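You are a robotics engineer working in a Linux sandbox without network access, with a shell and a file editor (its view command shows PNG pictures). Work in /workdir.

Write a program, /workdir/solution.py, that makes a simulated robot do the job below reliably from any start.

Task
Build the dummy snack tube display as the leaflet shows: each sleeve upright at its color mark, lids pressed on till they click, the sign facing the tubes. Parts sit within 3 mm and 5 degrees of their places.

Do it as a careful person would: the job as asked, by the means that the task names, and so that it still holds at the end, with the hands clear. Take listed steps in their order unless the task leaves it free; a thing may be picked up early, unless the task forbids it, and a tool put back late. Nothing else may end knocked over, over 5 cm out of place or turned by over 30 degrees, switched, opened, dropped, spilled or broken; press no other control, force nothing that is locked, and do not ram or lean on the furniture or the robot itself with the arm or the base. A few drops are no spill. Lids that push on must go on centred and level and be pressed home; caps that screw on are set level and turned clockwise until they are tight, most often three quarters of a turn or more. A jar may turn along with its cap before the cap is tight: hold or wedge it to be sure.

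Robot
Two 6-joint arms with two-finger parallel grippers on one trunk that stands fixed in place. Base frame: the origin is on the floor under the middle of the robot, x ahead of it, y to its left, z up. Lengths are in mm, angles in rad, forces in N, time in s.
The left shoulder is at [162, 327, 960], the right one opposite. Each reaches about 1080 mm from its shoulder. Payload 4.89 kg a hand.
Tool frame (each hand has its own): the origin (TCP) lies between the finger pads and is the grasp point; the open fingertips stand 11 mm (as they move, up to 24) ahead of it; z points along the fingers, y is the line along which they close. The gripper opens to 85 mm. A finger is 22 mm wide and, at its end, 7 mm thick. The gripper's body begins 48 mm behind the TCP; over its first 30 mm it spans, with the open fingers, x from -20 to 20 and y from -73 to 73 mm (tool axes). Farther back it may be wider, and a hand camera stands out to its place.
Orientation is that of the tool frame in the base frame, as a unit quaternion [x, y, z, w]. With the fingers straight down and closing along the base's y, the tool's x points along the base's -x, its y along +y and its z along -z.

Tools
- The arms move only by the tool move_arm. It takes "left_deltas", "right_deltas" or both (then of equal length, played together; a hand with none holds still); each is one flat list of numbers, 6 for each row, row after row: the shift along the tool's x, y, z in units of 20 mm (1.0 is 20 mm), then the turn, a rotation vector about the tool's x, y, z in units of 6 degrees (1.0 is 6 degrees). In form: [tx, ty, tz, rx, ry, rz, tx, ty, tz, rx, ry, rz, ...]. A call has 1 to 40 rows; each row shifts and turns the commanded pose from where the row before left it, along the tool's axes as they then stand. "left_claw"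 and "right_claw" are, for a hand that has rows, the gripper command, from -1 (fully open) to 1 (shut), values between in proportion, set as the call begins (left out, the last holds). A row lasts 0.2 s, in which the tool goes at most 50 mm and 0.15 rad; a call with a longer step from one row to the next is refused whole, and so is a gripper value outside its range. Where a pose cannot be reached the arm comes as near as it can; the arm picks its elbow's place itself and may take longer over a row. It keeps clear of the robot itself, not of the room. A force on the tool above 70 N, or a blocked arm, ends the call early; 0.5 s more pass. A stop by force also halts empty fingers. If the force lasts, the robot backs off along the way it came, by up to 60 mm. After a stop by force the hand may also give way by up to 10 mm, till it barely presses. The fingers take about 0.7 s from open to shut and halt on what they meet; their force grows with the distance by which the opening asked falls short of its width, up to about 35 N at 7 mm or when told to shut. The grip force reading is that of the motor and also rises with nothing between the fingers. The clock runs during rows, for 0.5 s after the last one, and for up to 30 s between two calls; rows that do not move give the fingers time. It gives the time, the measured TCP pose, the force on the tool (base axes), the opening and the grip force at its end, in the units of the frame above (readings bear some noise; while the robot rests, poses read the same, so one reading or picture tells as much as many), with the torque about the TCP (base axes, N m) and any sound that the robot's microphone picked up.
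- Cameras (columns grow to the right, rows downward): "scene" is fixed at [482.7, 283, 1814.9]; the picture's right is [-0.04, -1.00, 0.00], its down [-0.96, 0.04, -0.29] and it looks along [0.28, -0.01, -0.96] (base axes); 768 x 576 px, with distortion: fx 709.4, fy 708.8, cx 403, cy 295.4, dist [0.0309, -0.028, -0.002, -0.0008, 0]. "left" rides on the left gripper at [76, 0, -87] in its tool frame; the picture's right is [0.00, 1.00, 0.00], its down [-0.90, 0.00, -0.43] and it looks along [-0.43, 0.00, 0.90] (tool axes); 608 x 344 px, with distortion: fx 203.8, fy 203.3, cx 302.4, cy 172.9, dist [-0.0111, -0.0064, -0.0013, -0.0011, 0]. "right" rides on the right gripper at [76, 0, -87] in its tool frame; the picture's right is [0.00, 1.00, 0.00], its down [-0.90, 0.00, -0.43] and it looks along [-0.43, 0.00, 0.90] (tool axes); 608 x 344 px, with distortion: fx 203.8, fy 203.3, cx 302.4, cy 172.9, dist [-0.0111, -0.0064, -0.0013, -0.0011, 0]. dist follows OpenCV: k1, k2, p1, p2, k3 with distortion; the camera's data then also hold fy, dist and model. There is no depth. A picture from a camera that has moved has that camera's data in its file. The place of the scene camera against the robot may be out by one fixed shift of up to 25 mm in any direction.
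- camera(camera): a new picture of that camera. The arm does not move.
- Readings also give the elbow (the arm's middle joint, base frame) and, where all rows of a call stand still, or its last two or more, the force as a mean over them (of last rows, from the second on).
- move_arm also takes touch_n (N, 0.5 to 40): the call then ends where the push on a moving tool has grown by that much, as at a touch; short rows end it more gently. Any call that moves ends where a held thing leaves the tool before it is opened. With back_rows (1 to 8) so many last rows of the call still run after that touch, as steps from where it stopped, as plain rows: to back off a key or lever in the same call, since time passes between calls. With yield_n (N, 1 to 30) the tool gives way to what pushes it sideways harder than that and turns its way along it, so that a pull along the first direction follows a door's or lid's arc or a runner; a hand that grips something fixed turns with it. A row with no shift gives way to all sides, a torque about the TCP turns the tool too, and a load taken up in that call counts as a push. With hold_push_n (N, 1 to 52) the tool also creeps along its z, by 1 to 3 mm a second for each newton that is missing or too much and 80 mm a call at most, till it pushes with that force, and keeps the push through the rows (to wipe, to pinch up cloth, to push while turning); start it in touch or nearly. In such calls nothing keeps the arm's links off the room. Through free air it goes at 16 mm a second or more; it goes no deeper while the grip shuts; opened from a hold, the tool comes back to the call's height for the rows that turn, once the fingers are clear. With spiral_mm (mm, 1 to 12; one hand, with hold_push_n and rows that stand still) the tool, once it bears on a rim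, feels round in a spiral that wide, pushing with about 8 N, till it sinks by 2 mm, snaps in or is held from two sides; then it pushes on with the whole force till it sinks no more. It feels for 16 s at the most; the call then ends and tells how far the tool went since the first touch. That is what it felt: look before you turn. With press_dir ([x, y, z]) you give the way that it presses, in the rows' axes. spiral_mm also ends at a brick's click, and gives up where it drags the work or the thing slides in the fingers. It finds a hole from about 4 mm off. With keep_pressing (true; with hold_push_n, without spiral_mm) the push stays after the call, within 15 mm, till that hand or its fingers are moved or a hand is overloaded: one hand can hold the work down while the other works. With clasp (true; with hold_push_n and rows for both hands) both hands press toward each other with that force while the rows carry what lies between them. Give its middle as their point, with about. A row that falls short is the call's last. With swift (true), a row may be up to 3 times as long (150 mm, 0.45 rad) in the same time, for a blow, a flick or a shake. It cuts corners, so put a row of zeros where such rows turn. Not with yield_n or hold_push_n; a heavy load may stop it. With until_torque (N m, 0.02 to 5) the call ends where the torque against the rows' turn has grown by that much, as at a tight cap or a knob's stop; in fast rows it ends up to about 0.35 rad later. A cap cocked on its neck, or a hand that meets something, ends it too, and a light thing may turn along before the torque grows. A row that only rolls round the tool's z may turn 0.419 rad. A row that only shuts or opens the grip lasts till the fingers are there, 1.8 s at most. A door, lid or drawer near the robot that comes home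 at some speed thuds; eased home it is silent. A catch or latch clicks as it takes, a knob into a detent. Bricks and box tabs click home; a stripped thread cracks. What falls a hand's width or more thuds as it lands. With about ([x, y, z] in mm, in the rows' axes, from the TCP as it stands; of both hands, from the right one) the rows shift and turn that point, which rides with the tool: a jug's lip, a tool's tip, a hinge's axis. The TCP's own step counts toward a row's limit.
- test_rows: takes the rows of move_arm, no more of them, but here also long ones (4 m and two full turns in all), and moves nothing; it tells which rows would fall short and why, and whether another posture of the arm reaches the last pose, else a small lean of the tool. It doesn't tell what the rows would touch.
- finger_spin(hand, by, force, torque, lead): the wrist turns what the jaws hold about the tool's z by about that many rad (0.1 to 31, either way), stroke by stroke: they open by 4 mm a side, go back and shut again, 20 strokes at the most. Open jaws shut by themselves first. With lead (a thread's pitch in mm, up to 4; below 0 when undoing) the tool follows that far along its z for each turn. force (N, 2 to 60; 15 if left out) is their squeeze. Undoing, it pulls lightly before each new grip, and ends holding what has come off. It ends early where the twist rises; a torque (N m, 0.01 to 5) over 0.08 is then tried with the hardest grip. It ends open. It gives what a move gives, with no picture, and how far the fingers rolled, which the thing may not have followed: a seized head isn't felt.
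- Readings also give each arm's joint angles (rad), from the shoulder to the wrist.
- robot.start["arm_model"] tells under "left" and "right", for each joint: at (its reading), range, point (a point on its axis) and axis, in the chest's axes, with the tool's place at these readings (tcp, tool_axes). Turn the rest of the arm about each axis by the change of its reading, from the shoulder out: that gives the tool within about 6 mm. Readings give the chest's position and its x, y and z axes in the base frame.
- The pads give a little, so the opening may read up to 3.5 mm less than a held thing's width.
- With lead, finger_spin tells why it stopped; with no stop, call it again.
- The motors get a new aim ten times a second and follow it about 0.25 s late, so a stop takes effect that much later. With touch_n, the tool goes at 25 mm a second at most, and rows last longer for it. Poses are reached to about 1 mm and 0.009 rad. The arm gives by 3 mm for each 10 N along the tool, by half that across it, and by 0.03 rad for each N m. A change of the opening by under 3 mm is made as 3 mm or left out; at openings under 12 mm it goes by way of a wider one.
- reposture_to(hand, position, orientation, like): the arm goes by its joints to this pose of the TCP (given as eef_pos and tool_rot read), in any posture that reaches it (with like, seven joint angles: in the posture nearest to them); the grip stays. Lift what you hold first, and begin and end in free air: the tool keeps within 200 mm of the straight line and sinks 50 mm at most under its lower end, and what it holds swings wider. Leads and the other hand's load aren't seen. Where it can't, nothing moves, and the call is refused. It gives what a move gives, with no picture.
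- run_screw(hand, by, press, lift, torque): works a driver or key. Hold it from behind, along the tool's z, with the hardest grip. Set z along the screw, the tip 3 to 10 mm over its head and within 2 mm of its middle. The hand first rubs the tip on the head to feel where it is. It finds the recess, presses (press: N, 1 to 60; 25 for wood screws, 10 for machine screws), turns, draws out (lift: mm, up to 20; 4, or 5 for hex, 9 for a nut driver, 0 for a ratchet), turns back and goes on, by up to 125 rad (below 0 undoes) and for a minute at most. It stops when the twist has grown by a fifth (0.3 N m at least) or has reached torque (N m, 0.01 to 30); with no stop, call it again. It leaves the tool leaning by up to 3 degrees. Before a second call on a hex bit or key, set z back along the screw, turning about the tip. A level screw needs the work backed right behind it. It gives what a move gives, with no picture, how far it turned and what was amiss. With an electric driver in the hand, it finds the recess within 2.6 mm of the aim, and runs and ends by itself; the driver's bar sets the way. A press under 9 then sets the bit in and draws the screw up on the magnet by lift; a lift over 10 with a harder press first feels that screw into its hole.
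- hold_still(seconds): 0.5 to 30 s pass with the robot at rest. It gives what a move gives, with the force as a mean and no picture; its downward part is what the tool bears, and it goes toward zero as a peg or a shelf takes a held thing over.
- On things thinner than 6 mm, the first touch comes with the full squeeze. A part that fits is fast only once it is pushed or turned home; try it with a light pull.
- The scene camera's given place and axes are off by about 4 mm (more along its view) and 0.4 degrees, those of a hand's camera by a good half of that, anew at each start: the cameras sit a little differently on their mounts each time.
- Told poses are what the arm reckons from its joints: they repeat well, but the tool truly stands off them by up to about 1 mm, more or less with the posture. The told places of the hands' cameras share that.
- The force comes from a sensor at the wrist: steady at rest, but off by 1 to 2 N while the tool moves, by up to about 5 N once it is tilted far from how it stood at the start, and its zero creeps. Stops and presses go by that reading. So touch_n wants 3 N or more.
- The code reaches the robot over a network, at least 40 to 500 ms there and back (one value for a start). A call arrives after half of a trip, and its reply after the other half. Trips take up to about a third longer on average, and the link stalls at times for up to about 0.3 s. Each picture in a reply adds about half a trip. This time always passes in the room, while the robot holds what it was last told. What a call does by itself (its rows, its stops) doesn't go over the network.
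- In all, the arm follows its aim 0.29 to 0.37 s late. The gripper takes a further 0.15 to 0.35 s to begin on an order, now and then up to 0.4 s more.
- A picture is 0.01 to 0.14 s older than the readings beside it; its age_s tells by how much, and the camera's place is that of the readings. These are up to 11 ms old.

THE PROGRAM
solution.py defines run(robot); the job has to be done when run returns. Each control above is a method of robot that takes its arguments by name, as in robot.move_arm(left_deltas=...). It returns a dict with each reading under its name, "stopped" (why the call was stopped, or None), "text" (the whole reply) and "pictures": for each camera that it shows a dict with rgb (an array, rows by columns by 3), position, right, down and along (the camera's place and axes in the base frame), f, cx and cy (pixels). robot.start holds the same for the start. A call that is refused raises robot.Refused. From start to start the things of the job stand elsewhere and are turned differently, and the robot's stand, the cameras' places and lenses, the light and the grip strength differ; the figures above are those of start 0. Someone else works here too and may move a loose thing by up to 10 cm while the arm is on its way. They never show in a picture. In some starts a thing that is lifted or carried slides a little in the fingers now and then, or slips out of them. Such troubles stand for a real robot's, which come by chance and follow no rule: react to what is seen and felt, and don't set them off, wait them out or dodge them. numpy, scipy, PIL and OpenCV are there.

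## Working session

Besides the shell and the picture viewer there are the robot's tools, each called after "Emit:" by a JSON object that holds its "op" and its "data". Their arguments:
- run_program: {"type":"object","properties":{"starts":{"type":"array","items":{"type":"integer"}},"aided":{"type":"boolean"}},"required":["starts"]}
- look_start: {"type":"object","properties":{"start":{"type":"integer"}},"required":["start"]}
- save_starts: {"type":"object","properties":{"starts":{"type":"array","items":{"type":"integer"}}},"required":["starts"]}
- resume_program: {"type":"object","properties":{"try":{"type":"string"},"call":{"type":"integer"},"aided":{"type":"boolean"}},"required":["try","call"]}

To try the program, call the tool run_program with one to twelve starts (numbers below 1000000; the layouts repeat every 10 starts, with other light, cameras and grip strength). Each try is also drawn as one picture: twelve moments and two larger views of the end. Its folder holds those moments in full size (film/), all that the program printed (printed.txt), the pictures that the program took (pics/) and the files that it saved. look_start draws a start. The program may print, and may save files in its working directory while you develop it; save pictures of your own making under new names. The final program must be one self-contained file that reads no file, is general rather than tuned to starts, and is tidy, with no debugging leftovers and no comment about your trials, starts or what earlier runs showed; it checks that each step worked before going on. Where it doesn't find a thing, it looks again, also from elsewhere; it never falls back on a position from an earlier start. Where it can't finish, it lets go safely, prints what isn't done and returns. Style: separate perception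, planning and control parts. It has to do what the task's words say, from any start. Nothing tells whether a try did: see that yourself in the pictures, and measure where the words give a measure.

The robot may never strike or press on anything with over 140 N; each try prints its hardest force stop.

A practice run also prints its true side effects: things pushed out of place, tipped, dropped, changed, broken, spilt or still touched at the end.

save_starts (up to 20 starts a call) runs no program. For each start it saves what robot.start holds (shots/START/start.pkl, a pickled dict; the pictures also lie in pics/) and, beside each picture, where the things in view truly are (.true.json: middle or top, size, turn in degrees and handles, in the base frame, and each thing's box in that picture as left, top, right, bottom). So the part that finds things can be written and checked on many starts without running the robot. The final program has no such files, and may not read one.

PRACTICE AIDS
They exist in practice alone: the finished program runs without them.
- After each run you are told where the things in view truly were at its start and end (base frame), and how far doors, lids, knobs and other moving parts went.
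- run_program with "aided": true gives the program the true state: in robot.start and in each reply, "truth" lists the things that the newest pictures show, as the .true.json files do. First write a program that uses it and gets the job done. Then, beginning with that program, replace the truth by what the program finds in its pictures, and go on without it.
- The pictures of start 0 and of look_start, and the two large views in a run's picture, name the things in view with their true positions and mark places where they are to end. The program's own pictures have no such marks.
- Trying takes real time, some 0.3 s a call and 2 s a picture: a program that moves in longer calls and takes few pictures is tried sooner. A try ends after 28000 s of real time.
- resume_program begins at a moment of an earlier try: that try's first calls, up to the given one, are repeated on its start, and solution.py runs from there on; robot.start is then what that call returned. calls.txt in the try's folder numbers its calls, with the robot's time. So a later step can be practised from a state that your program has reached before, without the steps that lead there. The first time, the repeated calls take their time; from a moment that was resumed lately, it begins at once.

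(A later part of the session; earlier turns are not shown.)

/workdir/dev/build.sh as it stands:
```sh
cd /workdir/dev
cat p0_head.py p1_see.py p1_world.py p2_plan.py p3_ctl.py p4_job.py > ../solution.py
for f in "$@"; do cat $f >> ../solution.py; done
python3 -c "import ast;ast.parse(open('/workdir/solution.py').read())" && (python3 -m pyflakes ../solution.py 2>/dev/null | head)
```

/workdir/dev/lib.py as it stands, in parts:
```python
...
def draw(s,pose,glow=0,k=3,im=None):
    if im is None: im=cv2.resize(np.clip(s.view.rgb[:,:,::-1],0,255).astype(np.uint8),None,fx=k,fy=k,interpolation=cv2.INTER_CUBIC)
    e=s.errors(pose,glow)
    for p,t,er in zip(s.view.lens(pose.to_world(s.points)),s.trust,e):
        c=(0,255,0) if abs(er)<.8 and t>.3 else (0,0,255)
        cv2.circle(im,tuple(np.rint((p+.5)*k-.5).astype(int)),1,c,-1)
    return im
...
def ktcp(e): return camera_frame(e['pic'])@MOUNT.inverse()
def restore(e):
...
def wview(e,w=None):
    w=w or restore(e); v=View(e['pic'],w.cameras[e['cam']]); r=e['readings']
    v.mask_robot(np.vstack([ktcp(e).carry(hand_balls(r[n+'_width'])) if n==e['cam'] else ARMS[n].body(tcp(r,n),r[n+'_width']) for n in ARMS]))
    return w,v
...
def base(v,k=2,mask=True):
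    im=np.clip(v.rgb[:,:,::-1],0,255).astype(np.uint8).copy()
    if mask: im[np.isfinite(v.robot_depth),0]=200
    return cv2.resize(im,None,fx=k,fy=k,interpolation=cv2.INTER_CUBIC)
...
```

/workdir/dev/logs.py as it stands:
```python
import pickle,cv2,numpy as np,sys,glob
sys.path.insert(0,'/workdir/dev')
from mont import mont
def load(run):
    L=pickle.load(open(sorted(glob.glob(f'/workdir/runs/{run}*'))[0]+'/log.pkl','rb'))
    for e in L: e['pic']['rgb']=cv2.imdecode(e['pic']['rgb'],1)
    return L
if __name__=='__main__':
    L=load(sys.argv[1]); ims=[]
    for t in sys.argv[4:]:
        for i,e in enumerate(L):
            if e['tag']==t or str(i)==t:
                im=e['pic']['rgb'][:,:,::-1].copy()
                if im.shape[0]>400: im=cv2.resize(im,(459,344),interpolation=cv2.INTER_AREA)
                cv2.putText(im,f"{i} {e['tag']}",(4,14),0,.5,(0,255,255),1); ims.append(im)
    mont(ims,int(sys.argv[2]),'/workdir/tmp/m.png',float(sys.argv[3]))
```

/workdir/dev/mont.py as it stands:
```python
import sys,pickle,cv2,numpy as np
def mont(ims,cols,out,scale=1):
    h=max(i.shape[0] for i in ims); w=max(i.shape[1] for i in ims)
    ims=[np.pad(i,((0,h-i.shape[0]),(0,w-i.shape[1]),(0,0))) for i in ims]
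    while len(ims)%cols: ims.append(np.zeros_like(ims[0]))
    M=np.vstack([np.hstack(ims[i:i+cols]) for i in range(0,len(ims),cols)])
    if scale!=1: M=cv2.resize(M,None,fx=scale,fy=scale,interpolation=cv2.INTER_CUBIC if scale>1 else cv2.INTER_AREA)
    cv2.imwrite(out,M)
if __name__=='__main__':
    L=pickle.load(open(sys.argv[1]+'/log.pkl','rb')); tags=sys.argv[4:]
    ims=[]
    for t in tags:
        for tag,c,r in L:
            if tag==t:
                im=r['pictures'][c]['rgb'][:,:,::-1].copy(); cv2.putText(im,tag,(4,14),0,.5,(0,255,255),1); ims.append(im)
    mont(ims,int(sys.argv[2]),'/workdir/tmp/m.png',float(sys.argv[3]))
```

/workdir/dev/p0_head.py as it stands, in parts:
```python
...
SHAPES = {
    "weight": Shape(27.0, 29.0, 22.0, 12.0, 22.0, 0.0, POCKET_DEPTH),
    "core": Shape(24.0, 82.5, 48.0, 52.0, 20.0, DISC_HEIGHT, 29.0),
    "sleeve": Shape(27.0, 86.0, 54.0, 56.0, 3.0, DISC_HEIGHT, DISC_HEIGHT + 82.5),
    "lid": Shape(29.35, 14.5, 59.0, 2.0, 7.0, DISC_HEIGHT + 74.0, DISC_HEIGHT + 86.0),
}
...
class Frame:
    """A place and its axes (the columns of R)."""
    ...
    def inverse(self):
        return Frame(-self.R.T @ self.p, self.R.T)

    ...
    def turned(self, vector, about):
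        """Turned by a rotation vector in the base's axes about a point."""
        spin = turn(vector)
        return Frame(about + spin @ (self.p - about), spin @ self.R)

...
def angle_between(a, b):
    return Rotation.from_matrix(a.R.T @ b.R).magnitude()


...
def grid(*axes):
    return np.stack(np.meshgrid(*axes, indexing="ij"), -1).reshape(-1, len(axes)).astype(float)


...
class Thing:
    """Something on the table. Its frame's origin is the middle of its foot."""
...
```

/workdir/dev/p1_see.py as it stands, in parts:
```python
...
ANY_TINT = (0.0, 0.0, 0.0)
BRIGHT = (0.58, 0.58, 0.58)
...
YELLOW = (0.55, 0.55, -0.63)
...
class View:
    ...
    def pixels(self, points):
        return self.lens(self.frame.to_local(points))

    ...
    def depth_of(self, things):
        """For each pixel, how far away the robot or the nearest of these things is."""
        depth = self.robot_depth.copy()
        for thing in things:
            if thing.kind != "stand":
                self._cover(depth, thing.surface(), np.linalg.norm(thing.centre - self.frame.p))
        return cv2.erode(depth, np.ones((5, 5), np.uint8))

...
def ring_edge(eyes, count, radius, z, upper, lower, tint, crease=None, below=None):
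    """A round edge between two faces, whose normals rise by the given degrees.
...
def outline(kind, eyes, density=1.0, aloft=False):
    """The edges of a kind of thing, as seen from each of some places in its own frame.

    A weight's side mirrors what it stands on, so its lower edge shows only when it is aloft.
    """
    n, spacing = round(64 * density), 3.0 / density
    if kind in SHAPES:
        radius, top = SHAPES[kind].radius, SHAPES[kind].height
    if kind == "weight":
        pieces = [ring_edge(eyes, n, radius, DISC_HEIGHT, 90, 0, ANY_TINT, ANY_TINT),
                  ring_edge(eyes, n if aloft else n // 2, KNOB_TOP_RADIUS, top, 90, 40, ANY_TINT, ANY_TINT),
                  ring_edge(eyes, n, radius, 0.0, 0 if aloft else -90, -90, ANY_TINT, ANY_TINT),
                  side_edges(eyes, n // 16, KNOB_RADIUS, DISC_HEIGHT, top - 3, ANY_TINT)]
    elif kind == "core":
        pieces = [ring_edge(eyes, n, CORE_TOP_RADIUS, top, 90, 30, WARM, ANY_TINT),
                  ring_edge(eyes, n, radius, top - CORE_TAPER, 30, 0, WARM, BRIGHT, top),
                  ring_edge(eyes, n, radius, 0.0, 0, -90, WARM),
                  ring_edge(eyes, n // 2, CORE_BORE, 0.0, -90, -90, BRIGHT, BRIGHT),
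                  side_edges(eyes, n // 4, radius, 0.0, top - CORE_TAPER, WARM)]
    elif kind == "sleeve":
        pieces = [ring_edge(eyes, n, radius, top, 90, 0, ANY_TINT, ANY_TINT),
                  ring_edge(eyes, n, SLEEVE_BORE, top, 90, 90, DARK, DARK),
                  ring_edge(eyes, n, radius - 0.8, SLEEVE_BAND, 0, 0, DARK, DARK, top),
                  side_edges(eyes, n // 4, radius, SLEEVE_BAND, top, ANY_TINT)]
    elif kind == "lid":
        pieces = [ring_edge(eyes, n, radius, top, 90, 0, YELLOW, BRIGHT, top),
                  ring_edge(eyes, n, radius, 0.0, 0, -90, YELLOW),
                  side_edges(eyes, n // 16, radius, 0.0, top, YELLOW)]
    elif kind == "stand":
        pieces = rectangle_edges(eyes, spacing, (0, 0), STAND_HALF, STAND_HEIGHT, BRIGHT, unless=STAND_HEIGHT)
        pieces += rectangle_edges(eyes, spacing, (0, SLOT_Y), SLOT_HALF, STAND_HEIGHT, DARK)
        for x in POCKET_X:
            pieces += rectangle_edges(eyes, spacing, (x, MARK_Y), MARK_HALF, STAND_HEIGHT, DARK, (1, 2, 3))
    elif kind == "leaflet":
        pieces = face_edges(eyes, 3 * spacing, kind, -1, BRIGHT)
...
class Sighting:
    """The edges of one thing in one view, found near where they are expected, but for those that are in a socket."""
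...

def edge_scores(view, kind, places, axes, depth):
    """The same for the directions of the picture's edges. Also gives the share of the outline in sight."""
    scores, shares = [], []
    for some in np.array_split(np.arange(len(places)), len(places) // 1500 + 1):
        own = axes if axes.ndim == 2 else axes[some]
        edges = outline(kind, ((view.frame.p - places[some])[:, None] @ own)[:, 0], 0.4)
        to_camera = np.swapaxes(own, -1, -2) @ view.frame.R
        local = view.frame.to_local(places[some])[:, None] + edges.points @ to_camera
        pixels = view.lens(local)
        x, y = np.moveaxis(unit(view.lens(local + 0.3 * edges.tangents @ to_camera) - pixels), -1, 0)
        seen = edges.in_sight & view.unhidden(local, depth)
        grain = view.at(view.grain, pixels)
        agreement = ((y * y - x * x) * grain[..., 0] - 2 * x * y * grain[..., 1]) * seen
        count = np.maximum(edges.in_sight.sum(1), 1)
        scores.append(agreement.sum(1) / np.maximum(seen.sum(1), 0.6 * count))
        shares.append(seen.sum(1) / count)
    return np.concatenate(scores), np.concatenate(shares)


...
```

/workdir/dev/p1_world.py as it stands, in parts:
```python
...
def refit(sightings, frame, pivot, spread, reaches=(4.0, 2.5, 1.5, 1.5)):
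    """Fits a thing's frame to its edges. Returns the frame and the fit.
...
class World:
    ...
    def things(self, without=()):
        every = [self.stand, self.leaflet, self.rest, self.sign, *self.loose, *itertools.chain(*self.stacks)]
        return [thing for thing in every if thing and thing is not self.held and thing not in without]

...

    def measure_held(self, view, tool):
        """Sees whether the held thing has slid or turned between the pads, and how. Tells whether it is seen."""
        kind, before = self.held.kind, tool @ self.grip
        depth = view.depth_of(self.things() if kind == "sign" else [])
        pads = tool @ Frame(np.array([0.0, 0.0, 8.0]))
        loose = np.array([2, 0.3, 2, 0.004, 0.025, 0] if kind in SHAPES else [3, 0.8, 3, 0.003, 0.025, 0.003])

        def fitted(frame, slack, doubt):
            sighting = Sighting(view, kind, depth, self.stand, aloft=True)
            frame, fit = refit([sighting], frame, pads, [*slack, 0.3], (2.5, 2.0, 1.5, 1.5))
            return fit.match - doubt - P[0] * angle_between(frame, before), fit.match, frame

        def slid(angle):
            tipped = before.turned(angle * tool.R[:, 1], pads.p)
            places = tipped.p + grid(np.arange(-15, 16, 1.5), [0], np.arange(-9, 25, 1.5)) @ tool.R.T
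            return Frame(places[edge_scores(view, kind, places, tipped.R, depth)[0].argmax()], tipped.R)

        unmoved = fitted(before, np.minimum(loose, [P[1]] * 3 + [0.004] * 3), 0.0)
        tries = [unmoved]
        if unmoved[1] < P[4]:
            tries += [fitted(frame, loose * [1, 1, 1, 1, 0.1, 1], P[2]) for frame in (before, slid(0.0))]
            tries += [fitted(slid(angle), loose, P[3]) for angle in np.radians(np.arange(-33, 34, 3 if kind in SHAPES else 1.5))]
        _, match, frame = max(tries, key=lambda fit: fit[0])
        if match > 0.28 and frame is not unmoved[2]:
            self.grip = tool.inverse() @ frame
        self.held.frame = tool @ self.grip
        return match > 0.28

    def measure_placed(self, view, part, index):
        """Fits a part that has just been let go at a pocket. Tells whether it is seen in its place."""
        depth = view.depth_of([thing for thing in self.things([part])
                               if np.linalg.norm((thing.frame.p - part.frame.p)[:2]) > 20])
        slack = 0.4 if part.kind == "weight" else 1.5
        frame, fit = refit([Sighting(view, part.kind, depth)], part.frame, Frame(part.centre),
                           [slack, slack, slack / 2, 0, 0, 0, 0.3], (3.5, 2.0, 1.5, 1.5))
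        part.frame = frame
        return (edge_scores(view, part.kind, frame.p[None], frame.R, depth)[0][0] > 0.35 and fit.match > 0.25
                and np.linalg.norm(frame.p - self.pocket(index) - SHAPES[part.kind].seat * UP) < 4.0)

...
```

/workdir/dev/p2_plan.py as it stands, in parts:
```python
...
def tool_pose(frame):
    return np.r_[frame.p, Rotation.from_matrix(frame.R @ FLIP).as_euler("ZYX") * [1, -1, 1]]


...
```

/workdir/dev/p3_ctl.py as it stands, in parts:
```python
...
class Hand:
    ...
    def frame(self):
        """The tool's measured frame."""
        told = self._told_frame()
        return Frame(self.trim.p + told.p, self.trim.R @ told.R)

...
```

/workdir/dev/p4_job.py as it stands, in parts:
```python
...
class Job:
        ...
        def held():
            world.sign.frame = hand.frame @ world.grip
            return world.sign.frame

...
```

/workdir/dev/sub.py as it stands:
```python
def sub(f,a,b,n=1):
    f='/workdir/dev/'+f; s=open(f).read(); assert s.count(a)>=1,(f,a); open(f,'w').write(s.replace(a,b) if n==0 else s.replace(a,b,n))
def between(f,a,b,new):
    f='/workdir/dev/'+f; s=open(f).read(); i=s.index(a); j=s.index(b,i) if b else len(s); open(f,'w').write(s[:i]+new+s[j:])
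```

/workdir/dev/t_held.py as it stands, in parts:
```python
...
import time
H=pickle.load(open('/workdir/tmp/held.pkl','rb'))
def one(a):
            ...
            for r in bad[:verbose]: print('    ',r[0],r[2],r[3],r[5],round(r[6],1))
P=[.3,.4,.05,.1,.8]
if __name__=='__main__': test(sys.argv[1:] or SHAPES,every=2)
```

View /workdir/tmp/m.png

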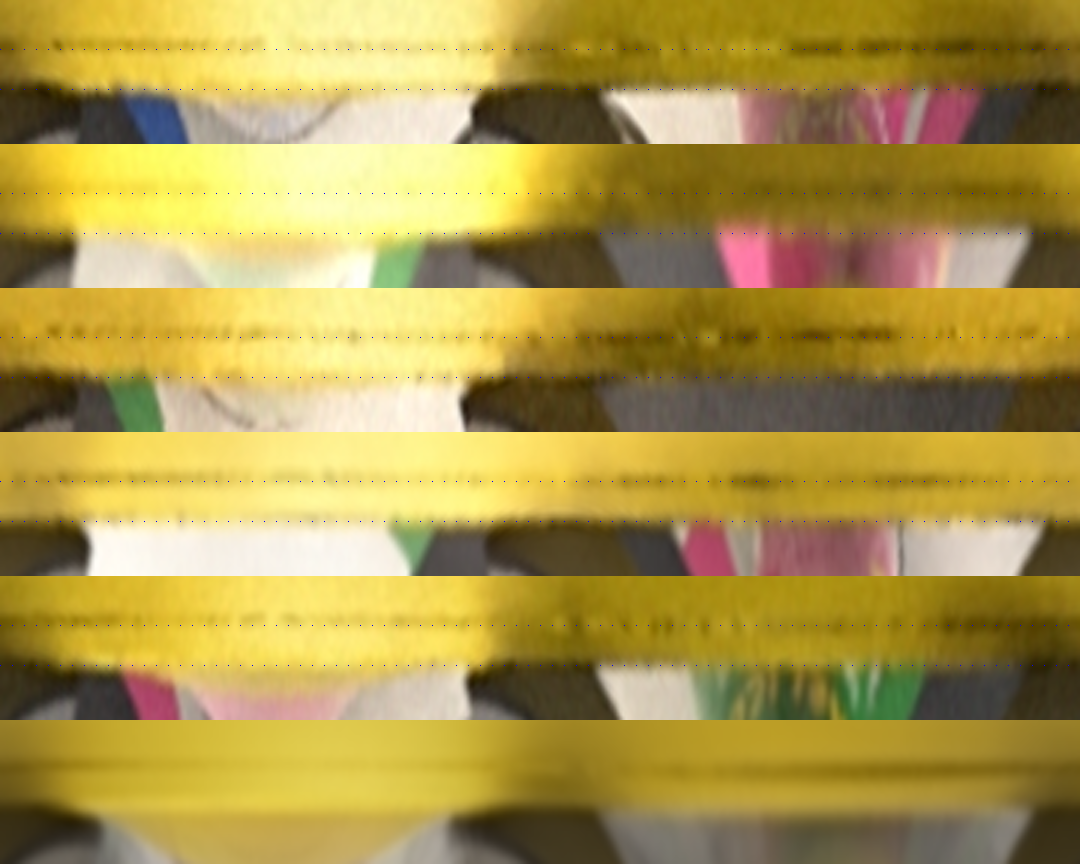

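```bash
cd /workdir/dev && python3 - <<'E'
from sub import *
sub('p1_see.py','''ring_edge(eyes, n, radius, top, 90, 0, YELLOW, BRIGHT, top),
                  ring_edge(eyes, n, radius, 0.0, 0, -90, YELLOW),''','''ring_edge(eyes, n, radius, top, 90, 0, YELLOW, ANY_TINT if aloft else BRIGHT, top),
                  ring_edge(eyes, n, radius, 0.0, -12 if aloft else 0, -90, YELLOW),''')
sub('p1_see.py','def edge_scores(view, kind, places, axes, depth):','def edge_scores(view, kind, places, axes, depth, aloft=False):')
sub('p1_see.py','[:, 0], 0.4)','[:, 0], 0.4, aloft)')
sub('p1_see.py',"A weight's side mirrors what it stands on, so its lower edge shows only when it is aloft.","The sides of weights and lids mirror what is below, so other edges show when they are aloft.")
sub('p1_world.py','places, tipped.R, depth)[0].argmax()], tipped.R)','places, tipped.R, depth, aloft=True)[0].argmax()], tipped.R)')
E
export OMP_NUM_THREADS=1 OPENBLAS_NUM_THREADS=1; time python3 t_held.py weight lid
```

```text
weight same n58 bad 2 kept 51 mean [-0.1  -0.    0.13 -0.  ] sd [0.31 0.02 0.4  0.  ] t0.38
     013_start21:30 0 True [ 1.85 -0.04 -1.62] 2.1
     017_start27:27 0 True [-1.56  0.07  1.58] 0.0
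weight perturbed n116 bad 25 kept 2 mean [-0.31 -0.02  0.26  0.15] sd [0.4  0.05 0.61 0.53] t0.62
     011_start21:13 1 True [ 2.59  0.09 -1.49] -10.0
     011_start21:13 2 True [ 0.33 -0.04  8.67] 8.8
     011_start21:25 2 True [ 2.27 -0.16  0.69] 5.6
     012_start21:13 1 True [-1.28  0.    3.09] 0.0
     012_start21:19 2 True [ 0.11 -0.04  0.17] 2.3
     013_start20:19 2 True [-0.67 -0.02 -1.43] -4.0
     013_start20:21 2 True [-2.18  0.   -0.42] 0.0
     013_start21:14 1 True [-1.54  0.01 10.06] 7.4
lid same n30 bad 2 kept 28 mean [0. 0. 0. 0.] sd [0. 0. 0. 0.] t0.29
     013_start20:100 0 True [-1.42  0.    1.41] -6.1
     013_start21:86 0 True [-0.91 -0.21  1.65] -3.2
lid perturbed n60 bad 11 kept 0 mean [ 0.14 -0.   -0.26 -0.39] sd [0.41 0.06 0.5  0.66] t0.44
     013_start20:100 1 True [-2.64  0.05  2.12] -10.0
     013_start20:100 2 True [-1.24 -0.01  1.3 ] -5.5
     013_start21:86 1 True [-2.4  -0.2   2.81] -8.5
     013_start21:86 2 True [-0.73 -0.17  1.32] -3.0
     017_start22:83 2 True [-1.16 -0.04  1.46] -2.0
     017_start22:91 1 True [ 1.18 -0.2  -0.79] 2.4
     017_start22:91 2 True [-2.11 -0.09  1.6 ] -8.8
     017_start25:78 2 True [ 1.33 -0.04 -0.78] 3.2
real	1m8.397s
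user	2m10.380s
sys	0m1.092s
```

```bash
cd /workdir/dev && cat > t3.py <<'E'
exec(open('lib.py').read())
H=pickle.load(open('/workdir/tmp/held.pkl','rb')); ims=[]
for o in H:
    if o['id'] not in sys.argv[1:]: continue
    e=o['e']; w=restore(e); tool=ktcp(e); kind=o['kind']
    for t in w.things()+[w.held]: t.sure=True
    w,v=wview(e,w); k=4 if kind=='lid' else 5
    s=Sighting(v,kind,v.depth_of([]),w.stand,True); pads=tool@Frame(np.array([0,0,8.]))
    fr,fit=refit([s],tool@o['grip'],pads,[.4,.3,.4,.004,.004,0,.3],(2.5,2,1.5,1.5))
    im=draw(s,v.frame.inverse()@fr,0,k,base(v,k,False)); c=v.pixels(Thing(kind,fr).centre); x,y=(c*k).astype(int)
    im=im[y-280:y+280,x-280:x+280].copy(); cv2.putText(im,o['id']+f' {fit.match:.2f} l{np.degrees(tool_pose(tool)[4]):.0f}',(4,20),0,.7,(0,255,255),2); ims.append(im)
mont(ims,3,'../tmp/m.png',1)
E
python3 t3.py 011_start21:13 013_start21:30 013_start21:14 013_start20:100 017_start22:91 013_start21:86
```

```text
(no output)
```

View /workdir/tmp/m.png

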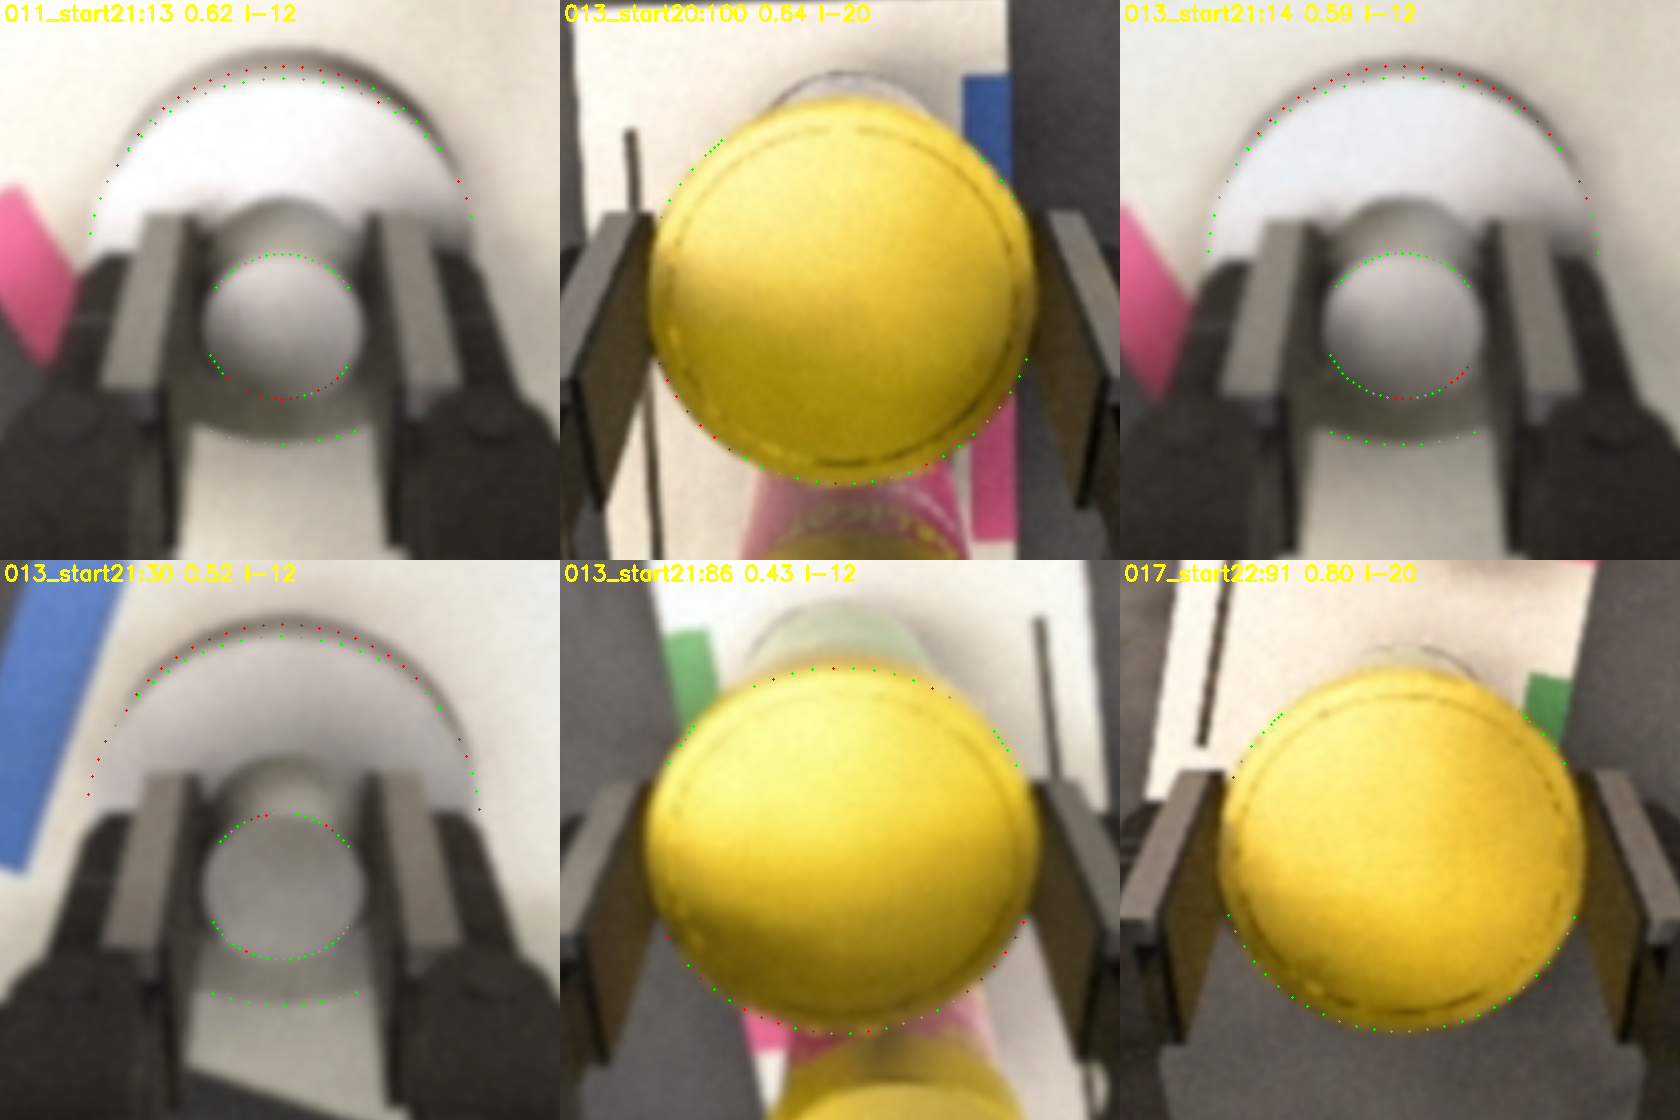

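```bash
cd /workdir/dev && python3 - <<'E'
from sub import *
sub('p1_see.py','''ring_edge(eyes, n, radius, top, 90, 0, YELLOW, ANY_TINT if aloft else BRIGHT, top),''','''ring_edge(eyes, n, radius, top, 90, 0, YELLOW, *((ANY_TINT,) if aloft else (BRIGHT, top))),''')
sub('p1_see.py','''0.0, 0 if aloft else -90, -90, ANY_TINT, ANY_TINT),''','''0.0, -18 if aloft else -90, -90, ANY_TINT, ANY_TINT),''')
sub('p1_world.py','P[0] * angle_between','P[0] * (4 if kind == "lid" else 1) * angle_between')
E
export OMP_NUM_THREADS=1 OPENBLAS_NUM_THREADS=1; time python3 t_held.py weight lid
```

```text
weight same n58 bad 1 kept 57 mean [0. 0. 0. 0.] sd [0. 0. 0. 0.] t0.37
     017_start27:27 0 True [-1.57  0.07  1.59] 0.0
weight perturbed n116 bad 11 kept 2 mean [-0.08  0.    0.13  0.33] sd [0.37 0.06 0.48 0.48] t0.53
     012_start21:19 2 True [ 0.05 -0.04  0.27] 2.3
     013_start20:21 2 True [-2.18  0.   -0.42] 0.0
     013_start21:20 1 True [ 0.34 -0.09 -0.01] 2.9
     017_start26:27 1 True [-1.48  0.04 -3.38] -8.5
     017_start26:27 2 True [-2.23  0.    2.62] -1.9
     017_start27:27 1 True [-1.76  0.08  1.89] 0.0
     017_start27:27 2 True [-2.48  0.08  2.26] -2.4
     018_start25:22 1 True [ 4.57  0.02 -5.24] 1.9
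lid same n30 bad 0 kept 28 mean [ 0.04 -0.01  0.01 -0.  ] sd [0.16 0.04 0.13 0.  ] t0.30
lid perturbed n60 bad 12 kept 0 mean [ 0.25 -0.01 -0.37 -0.23] sd [0.38 0.06 0.45 0.71] t0.40
     013_start20:100 1 True [-2.64  0.05  2.12] -10.0
     013_start20:100 2 True [-0.1  -0.05  0.56] -2.3
     013_start21:86 1 True [-2.21 -0.17  2.67] -8.5
     013_start21:86 2 True [ 0.67 -0.18  0.55] 2.8
     017_start22:75 1 True [ 2.6  -0.03 -0.97] -9.4
     017_start22:91 2 True [-2.11 -0.09  1.6 ] -8.8
     017_start25:78 2 True [ 1.33 -0.04 -0.78] 3.2
     017_start26:74 2 True [-0.81  0.14  1.06] -7.2
real	1m0.596s
user	1m57.407s
sys	0m0.993s
```

```bash
cd /workdir/dev && python3 - <<'E'
from sub import *
between('p1_world.py','    def measure_held(','    def measure_placed','''    def measure_held(self, view, tool):
        """Sees whether the held thing has slid or turned between the pads, and how. Tells whether it is seen.

        A slide is believed only if it suits the picture clearly better, a turn the more so, above all a lid's.
        """
        kind, before = self.held.kind, tool @ self.grip
        depth = view.depth_of(self.things() if kind == "sign" else [])
        pads = tool @ Frame(np.array([0.0, 0.0, 8.0]))
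        slack = np.array([2, 0.3, 2, 0.004, 0.025, 0] if kind in SHAPES else [3, 0.8, 3, 0.003, 0.025, 0.003])

        def fitted(frame, shares, doubt):
            sighting = Sighting(view, kind, depth, self.stand, aloft=True)
            frame, fit = refit([sighting], frame, pads, [*slack * shares, 0.3], (2.5, 2.0, 1.5, 1.5))
            return fit.match - doubt - (1.2 if kind == "lid" else 0.3) * angle_between(frame, before), fit.match, frame

        def slid(angle):
            tipped = before.turned(angle * tool.R[:, 1], pads.p)
            places = tipped.p + grid(np.arange(-15, 16, 1.5), [0], np.arange(-9, 25, 1.5)) @ tool.R.T
            return Frame(places[edge_scores(view, kind, places, tipped.R, depth, aloft=True)[0].argmax()], tipped.R)

        tries = [unmoved := fitted(before, [0.2, 1, 0.2, 1, 0.15, 1], 0.0)]
        if unmoved[1] < 0.8:
            tries += [fitted(frame, [1, 1, 1, 1, 0.1, 1], 0.05) for frame in (before, slid(0.0))]
            tries += [fitted(slid(angle), 1, 0.1) for angle in np.radians(np.arange(-33, 34, 3 if kind in SHAPES else 1.5))]
        _, match, frame = best = max(tries, key=lambda fit: fit[0])
        if match > 0.28 and best is not unmoved:
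            self.grip = tool.inverse() @ frame
        self.held.frame = tool @ self.grip
        return match > 0.28

''')
sub('t_held.py',"P=[.3,.4,.05,.1,.8]\n","")
E
sh build.sh dbg.py
```

```text
(no output)
```

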